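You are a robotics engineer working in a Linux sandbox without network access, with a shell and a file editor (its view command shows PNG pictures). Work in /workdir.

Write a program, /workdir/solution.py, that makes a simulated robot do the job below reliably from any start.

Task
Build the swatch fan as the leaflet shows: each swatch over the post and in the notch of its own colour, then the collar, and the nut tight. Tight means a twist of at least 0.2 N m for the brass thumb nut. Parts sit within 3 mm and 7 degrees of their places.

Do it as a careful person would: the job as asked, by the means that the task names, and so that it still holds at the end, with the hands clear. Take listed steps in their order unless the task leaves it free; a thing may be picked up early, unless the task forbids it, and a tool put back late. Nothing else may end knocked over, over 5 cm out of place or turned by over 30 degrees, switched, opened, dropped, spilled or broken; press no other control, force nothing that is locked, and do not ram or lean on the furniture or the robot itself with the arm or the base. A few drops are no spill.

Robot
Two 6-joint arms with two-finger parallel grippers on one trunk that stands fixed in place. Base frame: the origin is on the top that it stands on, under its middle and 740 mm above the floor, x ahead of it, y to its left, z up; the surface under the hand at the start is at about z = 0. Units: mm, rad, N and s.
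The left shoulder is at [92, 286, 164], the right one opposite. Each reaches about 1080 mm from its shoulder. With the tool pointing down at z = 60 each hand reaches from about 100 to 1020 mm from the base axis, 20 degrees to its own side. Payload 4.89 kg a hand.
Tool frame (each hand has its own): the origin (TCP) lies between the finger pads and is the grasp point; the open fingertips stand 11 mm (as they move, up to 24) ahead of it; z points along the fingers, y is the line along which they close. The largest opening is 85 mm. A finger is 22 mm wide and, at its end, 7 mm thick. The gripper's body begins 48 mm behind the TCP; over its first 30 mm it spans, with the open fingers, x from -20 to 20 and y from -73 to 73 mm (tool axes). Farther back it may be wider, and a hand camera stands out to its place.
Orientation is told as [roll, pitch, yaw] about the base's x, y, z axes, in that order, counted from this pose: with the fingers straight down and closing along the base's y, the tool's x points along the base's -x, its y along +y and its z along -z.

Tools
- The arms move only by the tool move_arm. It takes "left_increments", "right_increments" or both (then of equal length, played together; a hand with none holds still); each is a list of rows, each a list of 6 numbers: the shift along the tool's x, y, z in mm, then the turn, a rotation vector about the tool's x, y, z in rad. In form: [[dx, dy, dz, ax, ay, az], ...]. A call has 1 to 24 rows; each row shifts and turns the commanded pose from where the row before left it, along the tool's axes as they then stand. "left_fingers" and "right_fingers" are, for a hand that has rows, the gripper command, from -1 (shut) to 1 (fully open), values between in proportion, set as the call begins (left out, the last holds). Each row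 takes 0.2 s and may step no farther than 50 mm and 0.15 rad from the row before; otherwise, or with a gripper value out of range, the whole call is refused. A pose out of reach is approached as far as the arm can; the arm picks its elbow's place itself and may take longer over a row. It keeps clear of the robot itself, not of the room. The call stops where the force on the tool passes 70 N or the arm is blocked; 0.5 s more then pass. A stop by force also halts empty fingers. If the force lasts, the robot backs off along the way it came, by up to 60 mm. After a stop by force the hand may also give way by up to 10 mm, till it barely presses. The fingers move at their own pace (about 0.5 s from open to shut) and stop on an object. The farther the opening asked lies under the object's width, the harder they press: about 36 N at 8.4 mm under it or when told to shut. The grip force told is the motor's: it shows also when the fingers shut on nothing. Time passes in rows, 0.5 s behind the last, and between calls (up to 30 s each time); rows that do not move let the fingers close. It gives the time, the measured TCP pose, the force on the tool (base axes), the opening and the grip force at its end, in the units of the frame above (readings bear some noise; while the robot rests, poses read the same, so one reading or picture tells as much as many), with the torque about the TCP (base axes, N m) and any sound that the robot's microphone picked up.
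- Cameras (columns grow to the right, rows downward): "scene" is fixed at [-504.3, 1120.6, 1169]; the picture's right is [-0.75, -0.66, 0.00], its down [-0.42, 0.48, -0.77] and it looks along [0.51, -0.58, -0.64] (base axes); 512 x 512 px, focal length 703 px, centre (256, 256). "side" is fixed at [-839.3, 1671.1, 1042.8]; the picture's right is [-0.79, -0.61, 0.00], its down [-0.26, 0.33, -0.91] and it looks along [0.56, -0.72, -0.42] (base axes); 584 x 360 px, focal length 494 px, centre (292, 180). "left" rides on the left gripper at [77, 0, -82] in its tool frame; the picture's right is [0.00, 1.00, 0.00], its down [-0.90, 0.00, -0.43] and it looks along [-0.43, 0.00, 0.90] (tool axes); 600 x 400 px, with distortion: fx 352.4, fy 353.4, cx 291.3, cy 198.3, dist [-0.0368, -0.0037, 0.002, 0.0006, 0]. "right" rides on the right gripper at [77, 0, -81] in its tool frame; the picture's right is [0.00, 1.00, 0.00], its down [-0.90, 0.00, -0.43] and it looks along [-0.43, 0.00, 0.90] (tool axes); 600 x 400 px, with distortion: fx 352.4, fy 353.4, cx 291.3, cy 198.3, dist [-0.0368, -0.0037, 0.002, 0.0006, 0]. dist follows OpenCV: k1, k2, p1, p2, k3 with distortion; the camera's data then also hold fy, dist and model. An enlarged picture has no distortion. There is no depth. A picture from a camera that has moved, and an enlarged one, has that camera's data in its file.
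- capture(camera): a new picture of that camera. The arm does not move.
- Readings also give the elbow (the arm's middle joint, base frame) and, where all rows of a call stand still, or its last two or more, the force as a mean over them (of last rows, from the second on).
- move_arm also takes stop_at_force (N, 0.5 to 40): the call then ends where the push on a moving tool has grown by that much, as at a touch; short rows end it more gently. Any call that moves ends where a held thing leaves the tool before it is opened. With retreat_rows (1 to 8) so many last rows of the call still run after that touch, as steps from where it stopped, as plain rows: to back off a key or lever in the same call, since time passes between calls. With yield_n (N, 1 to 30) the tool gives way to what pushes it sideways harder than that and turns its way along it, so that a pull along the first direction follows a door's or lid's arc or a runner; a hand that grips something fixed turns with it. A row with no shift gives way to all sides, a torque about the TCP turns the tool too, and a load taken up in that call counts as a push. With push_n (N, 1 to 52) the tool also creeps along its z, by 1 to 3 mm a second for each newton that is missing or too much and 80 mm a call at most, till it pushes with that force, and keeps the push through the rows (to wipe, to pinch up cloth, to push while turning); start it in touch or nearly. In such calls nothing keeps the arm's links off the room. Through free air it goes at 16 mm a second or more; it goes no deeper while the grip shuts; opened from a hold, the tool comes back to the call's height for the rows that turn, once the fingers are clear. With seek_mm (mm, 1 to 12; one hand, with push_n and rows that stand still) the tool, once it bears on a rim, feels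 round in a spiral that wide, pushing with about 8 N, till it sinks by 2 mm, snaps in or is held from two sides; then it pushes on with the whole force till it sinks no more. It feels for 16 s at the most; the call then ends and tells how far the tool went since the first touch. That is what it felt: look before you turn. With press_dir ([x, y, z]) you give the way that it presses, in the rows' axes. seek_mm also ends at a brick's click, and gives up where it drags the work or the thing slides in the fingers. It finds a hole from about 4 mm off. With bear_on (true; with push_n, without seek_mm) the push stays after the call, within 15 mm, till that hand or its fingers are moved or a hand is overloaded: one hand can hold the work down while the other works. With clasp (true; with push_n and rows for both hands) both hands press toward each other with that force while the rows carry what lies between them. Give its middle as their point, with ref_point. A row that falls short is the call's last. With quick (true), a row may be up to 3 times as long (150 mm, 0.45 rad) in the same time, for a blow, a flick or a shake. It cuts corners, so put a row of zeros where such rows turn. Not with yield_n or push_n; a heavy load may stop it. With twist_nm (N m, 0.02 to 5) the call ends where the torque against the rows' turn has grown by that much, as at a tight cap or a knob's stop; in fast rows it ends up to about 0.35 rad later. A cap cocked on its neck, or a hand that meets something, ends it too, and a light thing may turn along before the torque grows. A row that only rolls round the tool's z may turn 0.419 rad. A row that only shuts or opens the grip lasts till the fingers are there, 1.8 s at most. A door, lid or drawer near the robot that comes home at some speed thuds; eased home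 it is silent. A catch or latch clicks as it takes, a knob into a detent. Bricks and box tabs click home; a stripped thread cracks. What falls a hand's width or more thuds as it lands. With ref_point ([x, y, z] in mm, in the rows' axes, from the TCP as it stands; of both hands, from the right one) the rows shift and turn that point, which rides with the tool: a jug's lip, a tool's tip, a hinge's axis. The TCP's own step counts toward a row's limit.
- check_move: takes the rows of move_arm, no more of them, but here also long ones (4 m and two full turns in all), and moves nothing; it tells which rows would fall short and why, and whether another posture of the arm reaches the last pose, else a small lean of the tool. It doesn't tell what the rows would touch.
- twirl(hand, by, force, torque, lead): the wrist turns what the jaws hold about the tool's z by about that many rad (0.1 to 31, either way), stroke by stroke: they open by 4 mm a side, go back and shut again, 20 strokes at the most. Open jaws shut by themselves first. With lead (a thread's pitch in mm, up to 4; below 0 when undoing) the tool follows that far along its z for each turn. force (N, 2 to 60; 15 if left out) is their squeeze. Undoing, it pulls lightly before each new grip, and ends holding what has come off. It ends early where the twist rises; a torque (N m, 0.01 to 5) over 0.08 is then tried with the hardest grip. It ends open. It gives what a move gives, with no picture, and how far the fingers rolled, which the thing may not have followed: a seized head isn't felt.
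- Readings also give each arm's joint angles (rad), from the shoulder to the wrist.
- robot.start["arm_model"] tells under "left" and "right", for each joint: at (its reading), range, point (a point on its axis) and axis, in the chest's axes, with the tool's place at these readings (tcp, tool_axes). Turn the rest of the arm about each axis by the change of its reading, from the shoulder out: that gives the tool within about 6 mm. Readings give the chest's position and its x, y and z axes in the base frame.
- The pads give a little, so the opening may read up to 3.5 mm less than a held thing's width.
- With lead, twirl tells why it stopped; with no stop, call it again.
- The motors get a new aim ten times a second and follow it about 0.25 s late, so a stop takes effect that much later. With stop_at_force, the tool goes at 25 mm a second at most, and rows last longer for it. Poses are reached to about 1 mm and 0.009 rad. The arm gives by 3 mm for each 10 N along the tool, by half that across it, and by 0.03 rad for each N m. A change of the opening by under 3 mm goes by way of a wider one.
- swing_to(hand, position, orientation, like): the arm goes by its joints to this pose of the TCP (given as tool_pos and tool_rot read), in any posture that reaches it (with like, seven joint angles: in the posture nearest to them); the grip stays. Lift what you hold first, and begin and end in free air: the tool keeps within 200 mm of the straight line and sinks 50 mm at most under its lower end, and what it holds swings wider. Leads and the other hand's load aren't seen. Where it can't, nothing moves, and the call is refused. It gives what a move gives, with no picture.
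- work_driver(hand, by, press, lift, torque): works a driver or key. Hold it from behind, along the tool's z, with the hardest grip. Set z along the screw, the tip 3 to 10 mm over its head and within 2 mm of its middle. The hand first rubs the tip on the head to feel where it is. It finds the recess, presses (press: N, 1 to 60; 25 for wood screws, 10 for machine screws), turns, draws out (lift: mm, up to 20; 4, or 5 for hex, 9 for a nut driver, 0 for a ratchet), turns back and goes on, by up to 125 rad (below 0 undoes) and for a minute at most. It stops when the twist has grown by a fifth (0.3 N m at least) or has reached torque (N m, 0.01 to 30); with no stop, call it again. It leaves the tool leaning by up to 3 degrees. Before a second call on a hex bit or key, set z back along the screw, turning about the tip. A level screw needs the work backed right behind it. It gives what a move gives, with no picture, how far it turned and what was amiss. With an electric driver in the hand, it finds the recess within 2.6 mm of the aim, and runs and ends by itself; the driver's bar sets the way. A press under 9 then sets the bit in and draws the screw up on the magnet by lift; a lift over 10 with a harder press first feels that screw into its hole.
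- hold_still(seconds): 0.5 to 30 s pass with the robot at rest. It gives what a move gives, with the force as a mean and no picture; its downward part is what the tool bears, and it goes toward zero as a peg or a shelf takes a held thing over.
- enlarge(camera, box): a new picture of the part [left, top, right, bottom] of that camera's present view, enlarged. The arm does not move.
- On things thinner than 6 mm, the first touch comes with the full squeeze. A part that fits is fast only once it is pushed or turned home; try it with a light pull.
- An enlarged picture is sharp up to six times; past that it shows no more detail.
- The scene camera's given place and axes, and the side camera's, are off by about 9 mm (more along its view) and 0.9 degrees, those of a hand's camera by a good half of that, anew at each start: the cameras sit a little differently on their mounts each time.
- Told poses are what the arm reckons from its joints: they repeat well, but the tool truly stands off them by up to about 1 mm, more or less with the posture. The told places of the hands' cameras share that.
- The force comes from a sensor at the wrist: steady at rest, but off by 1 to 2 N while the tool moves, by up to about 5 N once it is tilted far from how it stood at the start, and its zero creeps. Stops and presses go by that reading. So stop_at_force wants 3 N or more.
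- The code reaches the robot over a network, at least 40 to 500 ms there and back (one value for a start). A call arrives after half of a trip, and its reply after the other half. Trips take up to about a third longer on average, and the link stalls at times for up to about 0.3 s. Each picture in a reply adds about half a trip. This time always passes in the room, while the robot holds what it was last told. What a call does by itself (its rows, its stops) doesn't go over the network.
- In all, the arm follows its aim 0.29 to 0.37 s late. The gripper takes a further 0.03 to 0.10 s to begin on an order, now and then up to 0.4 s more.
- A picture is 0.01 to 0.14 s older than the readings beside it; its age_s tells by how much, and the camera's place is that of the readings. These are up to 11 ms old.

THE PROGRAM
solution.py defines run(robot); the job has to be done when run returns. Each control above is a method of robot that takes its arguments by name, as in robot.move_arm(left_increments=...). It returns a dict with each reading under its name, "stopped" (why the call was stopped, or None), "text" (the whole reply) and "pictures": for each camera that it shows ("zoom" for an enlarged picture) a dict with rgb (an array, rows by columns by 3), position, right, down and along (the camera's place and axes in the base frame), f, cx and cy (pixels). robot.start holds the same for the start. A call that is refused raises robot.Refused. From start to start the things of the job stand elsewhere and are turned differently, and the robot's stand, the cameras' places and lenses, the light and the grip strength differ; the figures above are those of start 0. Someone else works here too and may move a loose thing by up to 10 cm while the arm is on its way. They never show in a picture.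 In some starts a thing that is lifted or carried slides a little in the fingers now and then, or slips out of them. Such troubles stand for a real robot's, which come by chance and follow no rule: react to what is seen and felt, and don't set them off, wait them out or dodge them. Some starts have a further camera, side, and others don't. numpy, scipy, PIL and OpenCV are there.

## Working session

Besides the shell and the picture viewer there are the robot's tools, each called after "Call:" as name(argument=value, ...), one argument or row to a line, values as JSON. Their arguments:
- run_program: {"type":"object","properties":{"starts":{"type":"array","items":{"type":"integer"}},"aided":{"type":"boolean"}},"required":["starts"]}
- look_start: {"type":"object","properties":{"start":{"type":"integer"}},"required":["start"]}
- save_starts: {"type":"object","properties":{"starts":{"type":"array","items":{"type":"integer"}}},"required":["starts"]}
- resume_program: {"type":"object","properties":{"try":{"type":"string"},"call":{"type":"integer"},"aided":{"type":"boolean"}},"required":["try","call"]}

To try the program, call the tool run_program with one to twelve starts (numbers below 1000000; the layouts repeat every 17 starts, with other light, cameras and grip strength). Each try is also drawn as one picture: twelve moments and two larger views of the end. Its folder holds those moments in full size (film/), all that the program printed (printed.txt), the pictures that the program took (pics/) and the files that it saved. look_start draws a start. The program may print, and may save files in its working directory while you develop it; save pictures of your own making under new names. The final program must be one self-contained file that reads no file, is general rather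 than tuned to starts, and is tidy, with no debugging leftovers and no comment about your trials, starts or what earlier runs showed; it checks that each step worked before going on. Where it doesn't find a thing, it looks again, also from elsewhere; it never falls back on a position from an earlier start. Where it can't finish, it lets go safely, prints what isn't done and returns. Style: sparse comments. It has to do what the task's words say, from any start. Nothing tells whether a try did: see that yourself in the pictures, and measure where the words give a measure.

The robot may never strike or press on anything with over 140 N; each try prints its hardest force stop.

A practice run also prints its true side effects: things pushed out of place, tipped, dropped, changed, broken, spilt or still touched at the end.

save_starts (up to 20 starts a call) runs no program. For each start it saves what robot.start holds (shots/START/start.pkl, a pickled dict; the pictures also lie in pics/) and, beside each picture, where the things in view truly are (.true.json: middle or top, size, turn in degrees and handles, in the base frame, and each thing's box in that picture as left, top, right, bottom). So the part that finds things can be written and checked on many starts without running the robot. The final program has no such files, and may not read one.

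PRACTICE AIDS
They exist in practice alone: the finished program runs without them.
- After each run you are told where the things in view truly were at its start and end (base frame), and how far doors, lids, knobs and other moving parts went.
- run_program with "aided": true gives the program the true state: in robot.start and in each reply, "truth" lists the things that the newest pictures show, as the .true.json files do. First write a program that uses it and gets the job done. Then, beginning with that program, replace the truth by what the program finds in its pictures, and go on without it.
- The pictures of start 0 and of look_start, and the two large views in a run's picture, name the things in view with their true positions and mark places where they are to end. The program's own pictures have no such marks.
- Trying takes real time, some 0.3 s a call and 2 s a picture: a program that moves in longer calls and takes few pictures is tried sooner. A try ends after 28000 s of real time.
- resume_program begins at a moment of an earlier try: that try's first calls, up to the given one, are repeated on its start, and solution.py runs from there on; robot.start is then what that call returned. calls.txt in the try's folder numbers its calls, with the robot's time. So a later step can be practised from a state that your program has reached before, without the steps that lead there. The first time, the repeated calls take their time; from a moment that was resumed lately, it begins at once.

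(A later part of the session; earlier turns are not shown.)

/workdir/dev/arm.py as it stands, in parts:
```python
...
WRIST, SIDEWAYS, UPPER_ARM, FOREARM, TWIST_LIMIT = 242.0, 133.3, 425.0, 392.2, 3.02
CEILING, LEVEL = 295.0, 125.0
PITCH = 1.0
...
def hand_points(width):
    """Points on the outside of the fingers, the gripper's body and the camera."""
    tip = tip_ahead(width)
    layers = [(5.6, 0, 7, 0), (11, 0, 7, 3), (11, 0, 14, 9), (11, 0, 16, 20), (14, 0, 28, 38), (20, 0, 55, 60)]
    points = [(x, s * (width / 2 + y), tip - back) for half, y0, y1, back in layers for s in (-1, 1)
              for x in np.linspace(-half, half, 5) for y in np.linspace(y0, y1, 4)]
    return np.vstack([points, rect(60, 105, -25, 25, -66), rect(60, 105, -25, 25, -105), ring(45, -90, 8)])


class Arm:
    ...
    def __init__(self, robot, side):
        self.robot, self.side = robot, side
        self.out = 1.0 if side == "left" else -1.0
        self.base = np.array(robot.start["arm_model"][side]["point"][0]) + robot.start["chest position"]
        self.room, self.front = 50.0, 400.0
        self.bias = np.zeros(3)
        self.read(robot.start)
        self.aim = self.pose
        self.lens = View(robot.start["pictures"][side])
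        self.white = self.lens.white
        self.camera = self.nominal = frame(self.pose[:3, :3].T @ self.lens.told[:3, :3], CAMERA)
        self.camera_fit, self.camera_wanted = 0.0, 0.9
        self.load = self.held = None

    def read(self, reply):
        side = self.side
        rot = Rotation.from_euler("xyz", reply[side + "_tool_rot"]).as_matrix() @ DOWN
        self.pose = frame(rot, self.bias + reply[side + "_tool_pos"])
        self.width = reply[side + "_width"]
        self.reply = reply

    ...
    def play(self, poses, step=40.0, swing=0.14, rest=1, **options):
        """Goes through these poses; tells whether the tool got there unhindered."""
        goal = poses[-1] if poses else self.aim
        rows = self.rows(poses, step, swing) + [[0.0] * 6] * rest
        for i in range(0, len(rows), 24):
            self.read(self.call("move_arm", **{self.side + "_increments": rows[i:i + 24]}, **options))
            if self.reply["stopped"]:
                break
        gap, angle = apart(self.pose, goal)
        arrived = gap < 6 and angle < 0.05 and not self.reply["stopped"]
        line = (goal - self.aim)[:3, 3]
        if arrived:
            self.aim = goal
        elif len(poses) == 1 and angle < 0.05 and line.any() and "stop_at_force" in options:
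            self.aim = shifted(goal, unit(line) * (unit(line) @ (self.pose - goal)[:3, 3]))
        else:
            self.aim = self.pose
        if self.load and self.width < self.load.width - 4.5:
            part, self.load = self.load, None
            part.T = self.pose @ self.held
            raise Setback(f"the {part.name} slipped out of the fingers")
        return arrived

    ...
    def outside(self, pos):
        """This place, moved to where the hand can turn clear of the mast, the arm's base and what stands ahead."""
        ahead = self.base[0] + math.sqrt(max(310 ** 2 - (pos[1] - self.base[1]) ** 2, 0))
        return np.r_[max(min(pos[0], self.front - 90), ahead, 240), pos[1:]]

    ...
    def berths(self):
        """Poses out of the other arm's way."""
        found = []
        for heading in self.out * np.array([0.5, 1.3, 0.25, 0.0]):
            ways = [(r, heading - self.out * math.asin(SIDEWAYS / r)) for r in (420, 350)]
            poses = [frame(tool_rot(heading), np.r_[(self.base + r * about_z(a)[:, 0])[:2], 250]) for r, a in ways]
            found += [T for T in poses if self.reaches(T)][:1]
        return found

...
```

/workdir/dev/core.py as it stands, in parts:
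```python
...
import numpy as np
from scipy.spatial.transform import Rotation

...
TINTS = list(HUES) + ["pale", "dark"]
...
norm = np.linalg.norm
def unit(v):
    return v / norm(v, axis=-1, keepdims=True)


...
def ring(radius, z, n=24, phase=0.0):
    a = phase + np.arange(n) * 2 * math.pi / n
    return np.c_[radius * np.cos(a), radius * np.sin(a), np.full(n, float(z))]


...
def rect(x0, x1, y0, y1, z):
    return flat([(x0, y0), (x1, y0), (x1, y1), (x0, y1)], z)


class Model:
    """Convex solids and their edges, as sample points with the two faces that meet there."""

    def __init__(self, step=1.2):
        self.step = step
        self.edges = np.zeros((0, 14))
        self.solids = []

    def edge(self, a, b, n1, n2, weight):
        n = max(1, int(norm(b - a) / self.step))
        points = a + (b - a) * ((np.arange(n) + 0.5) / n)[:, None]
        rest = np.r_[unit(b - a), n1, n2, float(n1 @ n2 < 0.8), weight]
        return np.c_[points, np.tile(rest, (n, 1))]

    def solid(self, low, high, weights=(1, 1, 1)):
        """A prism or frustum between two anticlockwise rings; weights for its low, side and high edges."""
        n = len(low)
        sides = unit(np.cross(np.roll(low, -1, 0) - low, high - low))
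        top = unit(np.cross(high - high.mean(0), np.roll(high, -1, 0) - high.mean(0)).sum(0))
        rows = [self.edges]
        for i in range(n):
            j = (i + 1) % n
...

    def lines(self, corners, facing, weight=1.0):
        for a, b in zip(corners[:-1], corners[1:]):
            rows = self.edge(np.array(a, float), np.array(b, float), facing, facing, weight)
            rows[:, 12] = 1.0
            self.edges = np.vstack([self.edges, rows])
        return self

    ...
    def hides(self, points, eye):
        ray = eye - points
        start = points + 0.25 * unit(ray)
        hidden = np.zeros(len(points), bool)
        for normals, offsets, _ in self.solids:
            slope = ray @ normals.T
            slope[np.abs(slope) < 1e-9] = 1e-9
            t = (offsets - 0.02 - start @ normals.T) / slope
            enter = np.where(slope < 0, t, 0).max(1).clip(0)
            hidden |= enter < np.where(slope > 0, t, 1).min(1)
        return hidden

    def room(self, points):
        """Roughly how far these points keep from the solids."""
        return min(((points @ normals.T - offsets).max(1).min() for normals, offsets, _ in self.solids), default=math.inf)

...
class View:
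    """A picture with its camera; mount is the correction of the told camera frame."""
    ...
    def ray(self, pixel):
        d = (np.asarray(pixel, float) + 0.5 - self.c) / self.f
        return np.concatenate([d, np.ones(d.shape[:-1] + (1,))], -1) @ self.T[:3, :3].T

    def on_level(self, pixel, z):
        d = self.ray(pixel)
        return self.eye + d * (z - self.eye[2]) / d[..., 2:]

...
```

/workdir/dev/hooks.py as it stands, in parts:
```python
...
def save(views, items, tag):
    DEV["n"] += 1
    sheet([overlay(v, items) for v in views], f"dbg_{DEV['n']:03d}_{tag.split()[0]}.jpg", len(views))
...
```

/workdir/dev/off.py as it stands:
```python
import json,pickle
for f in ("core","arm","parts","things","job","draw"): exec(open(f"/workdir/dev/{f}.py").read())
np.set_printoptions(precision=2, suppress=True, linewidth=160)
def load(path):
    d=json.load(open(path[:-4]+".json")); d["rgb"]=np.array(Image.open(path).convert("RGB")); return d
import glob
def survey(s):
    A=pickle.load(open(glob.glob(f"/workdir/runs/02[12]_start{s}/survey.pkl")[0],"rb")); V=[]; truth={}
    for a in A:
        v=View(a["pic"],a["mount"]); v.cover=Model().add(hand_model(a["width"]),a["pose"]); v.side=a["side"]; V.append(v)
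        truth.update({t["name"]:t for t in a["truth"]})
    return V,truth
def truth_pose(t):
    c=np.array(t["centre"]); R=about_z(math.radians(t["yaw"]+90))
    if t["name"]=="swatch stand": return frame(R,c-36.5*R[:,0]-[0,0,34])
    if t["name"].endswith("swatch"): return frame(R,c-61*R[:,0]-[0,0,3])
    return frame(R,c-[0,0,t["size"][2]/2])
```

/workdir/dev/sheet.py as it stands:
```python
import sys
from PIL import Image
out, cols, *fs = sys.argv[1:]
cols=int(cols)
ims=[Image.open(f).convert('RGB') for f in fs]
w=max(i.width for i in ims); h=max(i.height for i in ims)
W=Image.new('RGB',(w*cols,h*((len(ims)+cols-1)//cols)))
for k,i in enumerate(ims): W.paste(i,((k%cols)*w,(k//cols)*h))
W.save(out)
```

View /tmp/a.jpg

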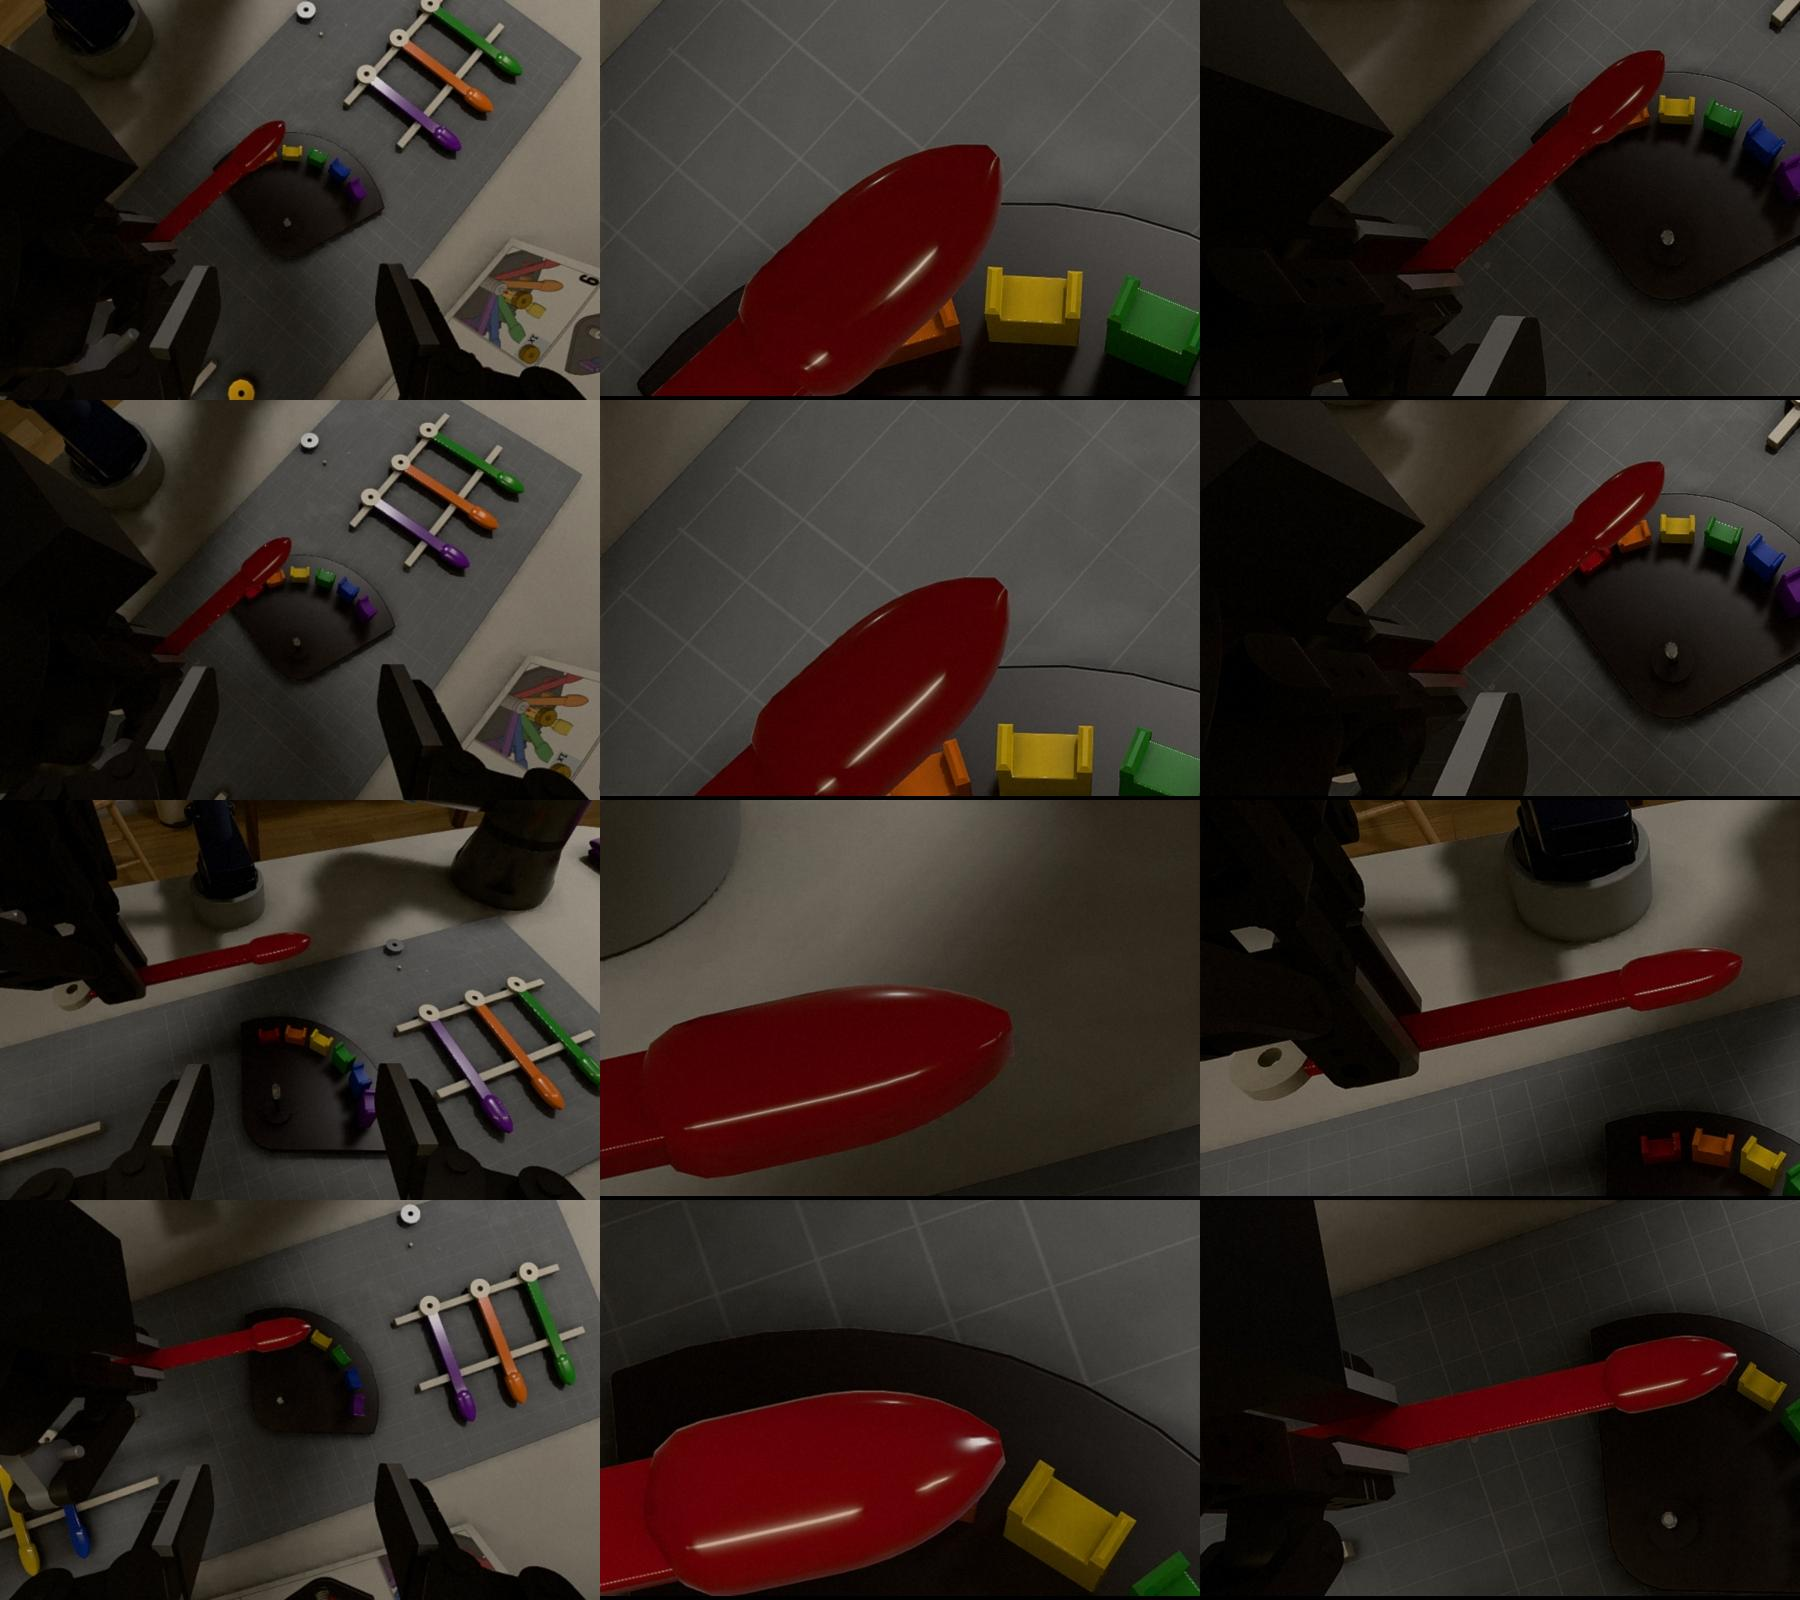

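```bash
cd /workdir; ls runs/030_start7/film shots/7/pics shots/10/pics shots/2/pics| tr '\n' ' '; cat runs/030_start7/calls.txt; python3 dev/sheet.py /tmp/a.jpg 3 $(ls runs/030_start7/film/* | tail -2) $(ls shots/{7,10,2,5,3,14}/pics/*side.png 2>/dev/null)
```

```text
runs/030_start7/film: 00_0s.png 01_0s.png 02_0s.png 03_8s.png 04_8s.png 05_8s.png 06_8s.png 07_8s.png 08_8s.png 09_8s.png 10_8s.png 11_8s.png  shots/10/pics: 000_left.json 000_left.png 000_left.true.json 000_right.json 000_right.png 000_right.true.json 000_scene.json 000_scene.png 000_scene.true.json 000_side.json 000_side.png 000_side.true.json  shots/2/pics: 000_left.json 000_left.png 000_left.true.json 000_right.json 000_right.png 000_right.true.json 000_scene.json 000_scene.png 000_scene.true.json 000_side.json 000_side.png 000_side.true.json  shots/7/pics: 000_left.json 000_left.png 000_left.true.json 000_right.json 000_right.png 000_right.true.json 000_scene.json 000_scene.png 000_scene.true.json 000_side.json 000_side.png 000_side.true.json 1 1.5 s move_arm
2 2.9 s move_arm
3 3.2 s check_move
4 8.3 s move_arm
```

View /tmp/a.jpg

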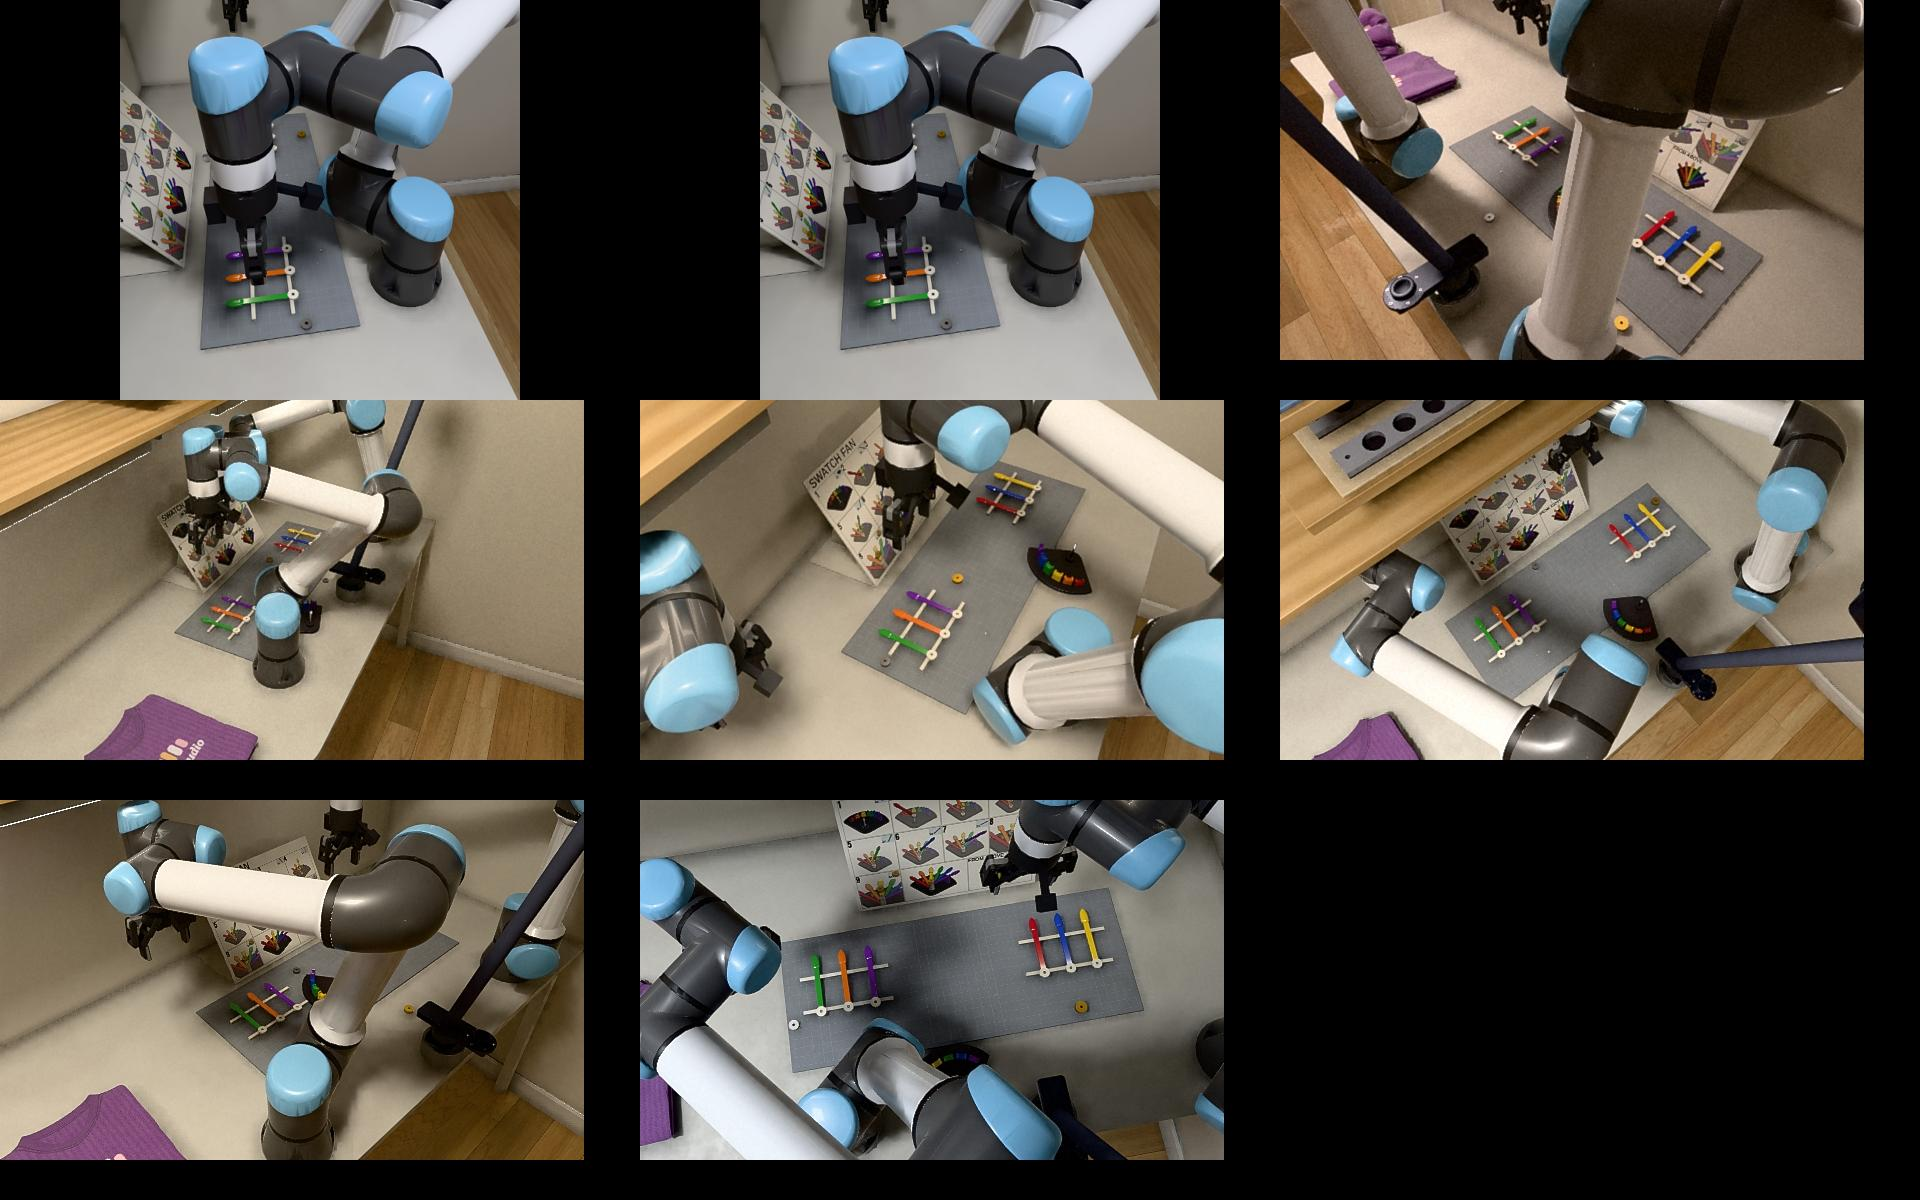

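```bash
cd /workdir; cat runs/021_start24/printed.txt | cut -c1-250 | head -20; python3 - <<'EOF'
exec(open('/workdir/dev/off.py').read())
for s,name,px,z in ((7,'scene',[(445,247),(510,241)],-740),(14,'side',[(410,270),(580,297)],-740),(10,'side',[(10,10)],0),(14,'scene',[(425,322),(510,345)],-740)):
    v=View(load(f'/workdir/shots/{s}/pics/000_{name}.png')); print(s,name,v.on_level(np.array(px,float),z))
EOF
python3 - <<'EOF'
from PIL import Image
a=Image.open('/workdir/shots/7/pics/000_scene.png').resize((1024,1024)); a.save('/tmp/a.jpg')
EOF
```

```text
right cam 0.94 [ 0.27 -4.32 -0.35] [ 0.11 -0.71  0.02]
right -200 0 True None [-107.1, -462.1, 553.0]
right -200 0.44 True None [-51.9, -441.2, 572.8]
left cam 0.89 [-3.41  2.37 -4.  ] [ 0.27 -0.08  0.12]
left 200 0 True None [-106.0, 462.1, 552.9]
left 200 0.44 True None [-52.0, 441.0, 573.9]
7 scene [[-695.79 -532.21 -740.  ]
 [-978.76 -526.47 -740.  ]]
14 side [[-195.68 -492.58 -740.  ]
 [-949.65 -666.14 -740.  ]]
10 side [[ 187.65 1802.95    0.  ]]
14 scene [[-127.03 -795.24 -740.  ]
 [-427.68 -812.1  -740.  ]]
```

View /tmp/a.jpg

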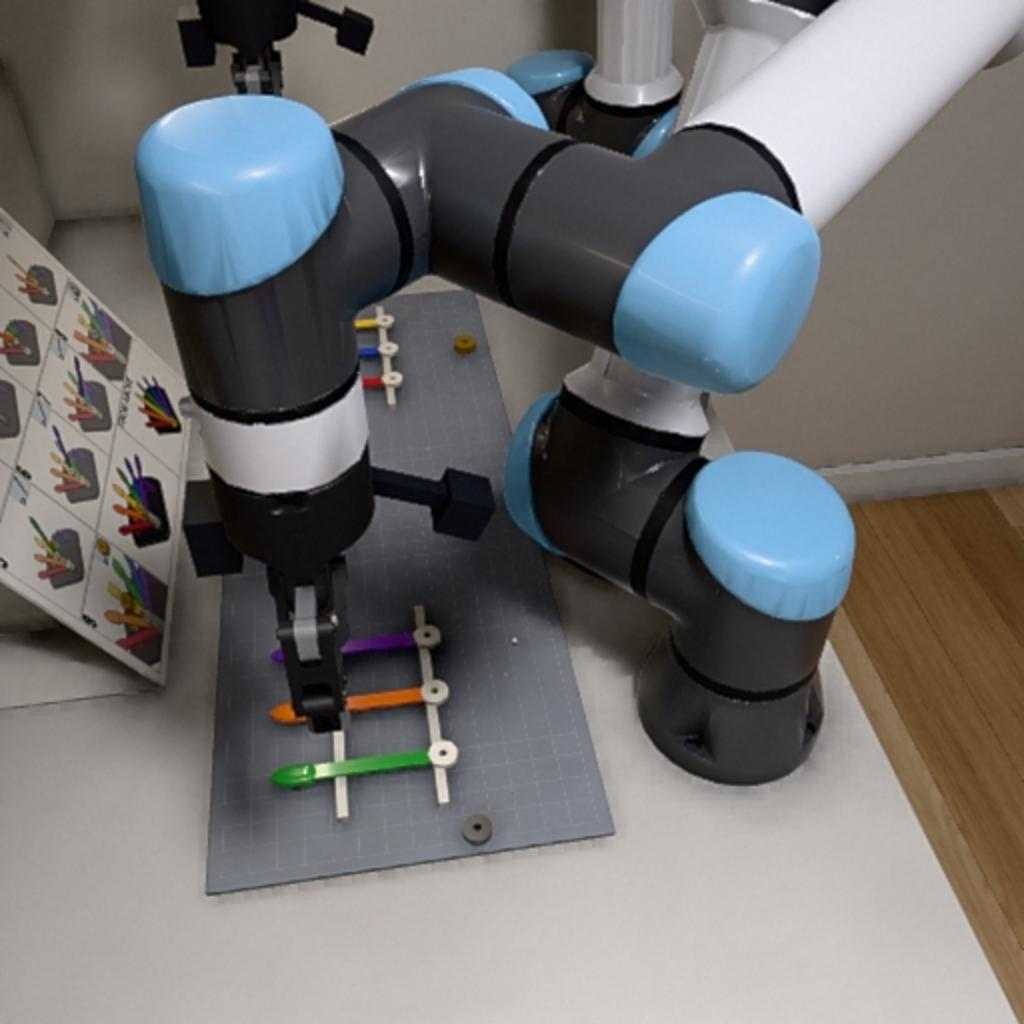

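```bash
cd /workdir; cp -r dev dev_v1; python3 - <<'EOF'
import re
p='/workdir/dev/core.py'; s=open(p).read()
s=s.replace("from scipy.spatial.transform import Rotation","from scipy.spatial import ConvexHull\nfrom scipy.spatial.transform import Rotation")
s=s.replace('''    """Convex solids and their edges, as sample points with the two faces that meet there."""

    def __init__(self, step=1.2):
        self.step = step
        self.edges = np.zeros((0, 14))
        self.solids = []

    def edge(self, a, b, n1, n2, weight):
        n = max(1, int(norm(b - a) / self.step))
        points = a + (b - a) * ((np.arange(n) + 0.5) / n)[:, None]
        rest = np.r_[unit(b - a), n1, n2, float(n1 @ n2 < 0.8), weight]
        return np.c_[points, np.tile(rest, (n, 1))]
''','''    """Convex solids, and samples of their edges: point, direction, the two faces' normals, crease, weight, tint."""

    def __init__(self, step=1.2):
        self.step = step
        self.edges = np.zeros((0, 15))
        self.solids = []

    def edge(self, a, b, n1, n2, weight, tint=-1):
        n = max(1, int(norm(b - a) / self.step))
        points = a + (b - a) * ((np.arange(n) + 0.5) / n)[:, None]
        rest = np.r_[unit(b - a), n1, n2, float(tint < 0 and n1 @ n2 < 0.8), weight, tint]
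        return np.c_[points, np.tile(rest, (n, 1))]
''')
s=s.replace('''    def lines(self, corners, facing, weight=1.0):''','''    def hull(self, corners, colour, weight):
        """A coloured body, of which only the outline counts."""
        hull, rows = ConvexHull(corners), [self.edges]
        normals = hull.equations[:, :3]
        for i, (face, neighbours) in enumerate(zip(hull.simplices, hull.neighbors)):
            for k, j in enumerate(neighbours):
                if j > i and normals[i] @ normals[j] < 0.9999:
                    rows.append(self.edge(*corners[np.delete(face, k)], normals[i], normals[j], weight, TINTS.index(colour)))
        self.edges = np.vstack(rows)
        planes = np.unique(hull.equations.round(4), axis=0)
        self.solids.append((planes[:, :3], -planes[:, 3], corners))
        return self

    def lines(self, corners, facing, weight=1.0):''')
s=s.replace('''        ray = eye - points
        start = points + 0.25 * unit(ray)
        hidden = np.zeros(len(points), bool)
        for normals, offsets, _ in self.solids:
            slope = ray @ normals.T
            slope[np.abs(slope) < 1e-9] = 1e-9
            t = (offsets - 0.02 - start @ normals.T) / slope
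            enter = np.where(slope < 0, t, 0).max(1).clip(0)
            hidden |= enter < np.where(slope > 0, t, 1).min(1)
        return hidden
''','''        ray = eye - points
        way = unit(ray)
        hidden = np.zeros(len(points), bool)
        for normals, offsets, corners in self.solids:
            middle = (corners.min(0) + corners.max(0)) / 2
            radius, gap = norm(corners[:, None] - middle, axis=2).max(), eye - middle
            i = np.flatnonzero((gap @ gap - (way @ gap) ** 2 < radius ** 2) & ~hidden)
            if len(i):
                slope = ray[i] @ normals.T
                slope[np.abs(slope) < 1e-9] = 1e-9
                t = (offsets - 0.02 - (points[i] + 0.25 * way[i]) @ normals.T) / slope
                hidden[i] = np.where(slope < 0, t, 0).max(1) < np.where(slope > 0, t, 1).min(1)
        return hidden
''')
s=s.replace("norm(corners[:, None] - middle, axis=2).max()","norm(corners - middle, axis=1).max()")
open(p,'w').write(s)

p='/workdir/dev/arm.py'; s=open(p).read()
s=s.replace("return np.vstack([points, rect(60, 105, -25, 25, -66), rect(60, 105, -25, 25, -105), ring(45, -90, 8)])",
 "return np.vstack([points, rect(60, 105, -25, 25, -66), rect(-75, 105, -25, 25, -80), ring(45, -90, 8)])")
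s=s.replace("self.room, self.front = 50.0, 400.0","self.room, self.front = ROOM, 400.0")
s=s.replace("CEILING, LEVEL = 295.0, 125.0","CEILING, LEVEL, ROOM = 295.0, 112.0, 45.0")
s=s.replace("arrived = gap < 6 and","arrived = gap < 6 + 0.02 * norm((goal - self.aim)[:3, 3]) and")
s=s.replace("max(min(pos[0], self.front - 90), ahead, 240)","max(min(pos[0], self.front + 0.5 * pos[2] - 115), ahead, 240)")
s=s.replace("np.array([0.5, 1.3, 0.25, 0.0])","np.array([0.5, 1.85, 0.25, 0.0])")
open(p,'w').write(s)
EOF
grep -n "def berths" -A18 dev/arm.py
```

```text
208:    def berths(self):
209-        """Poses out of the other arm's way."""
210-        found = []
211-        for heading in self.out * np.array([0.5, 1.85, 0.25, 0.0]):
212-            ways = [(r, heading - self.out * math.asin(SIDEWAYS / r)) for r in (420, 350)]
213-            poses = [frame(tool_rot(heading), np.r_[(self.base + r * about_z(a)[:, 0])[:2], 250]) for r, a in ways]
214-            found += [T for T in poses if self.reaches(T)][:1]
215-        return found
216-
217-    def park(self, choice=0):
218-        berths = self.berths()
219-        berths = berths[choice:] + berths[:choice]
220-        if berths and apart(self.aim, berths[0])[0] > 5:
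221-            self.reach_any(berths)
222-
223-    def rise(self, axis):
224-        if self.aim[2, 3] < LEVEL - 1:
225-            self.move([shifted(self.aim, axis * (LEVEL - self.aim[2, 3]))], step=12)
226-
```

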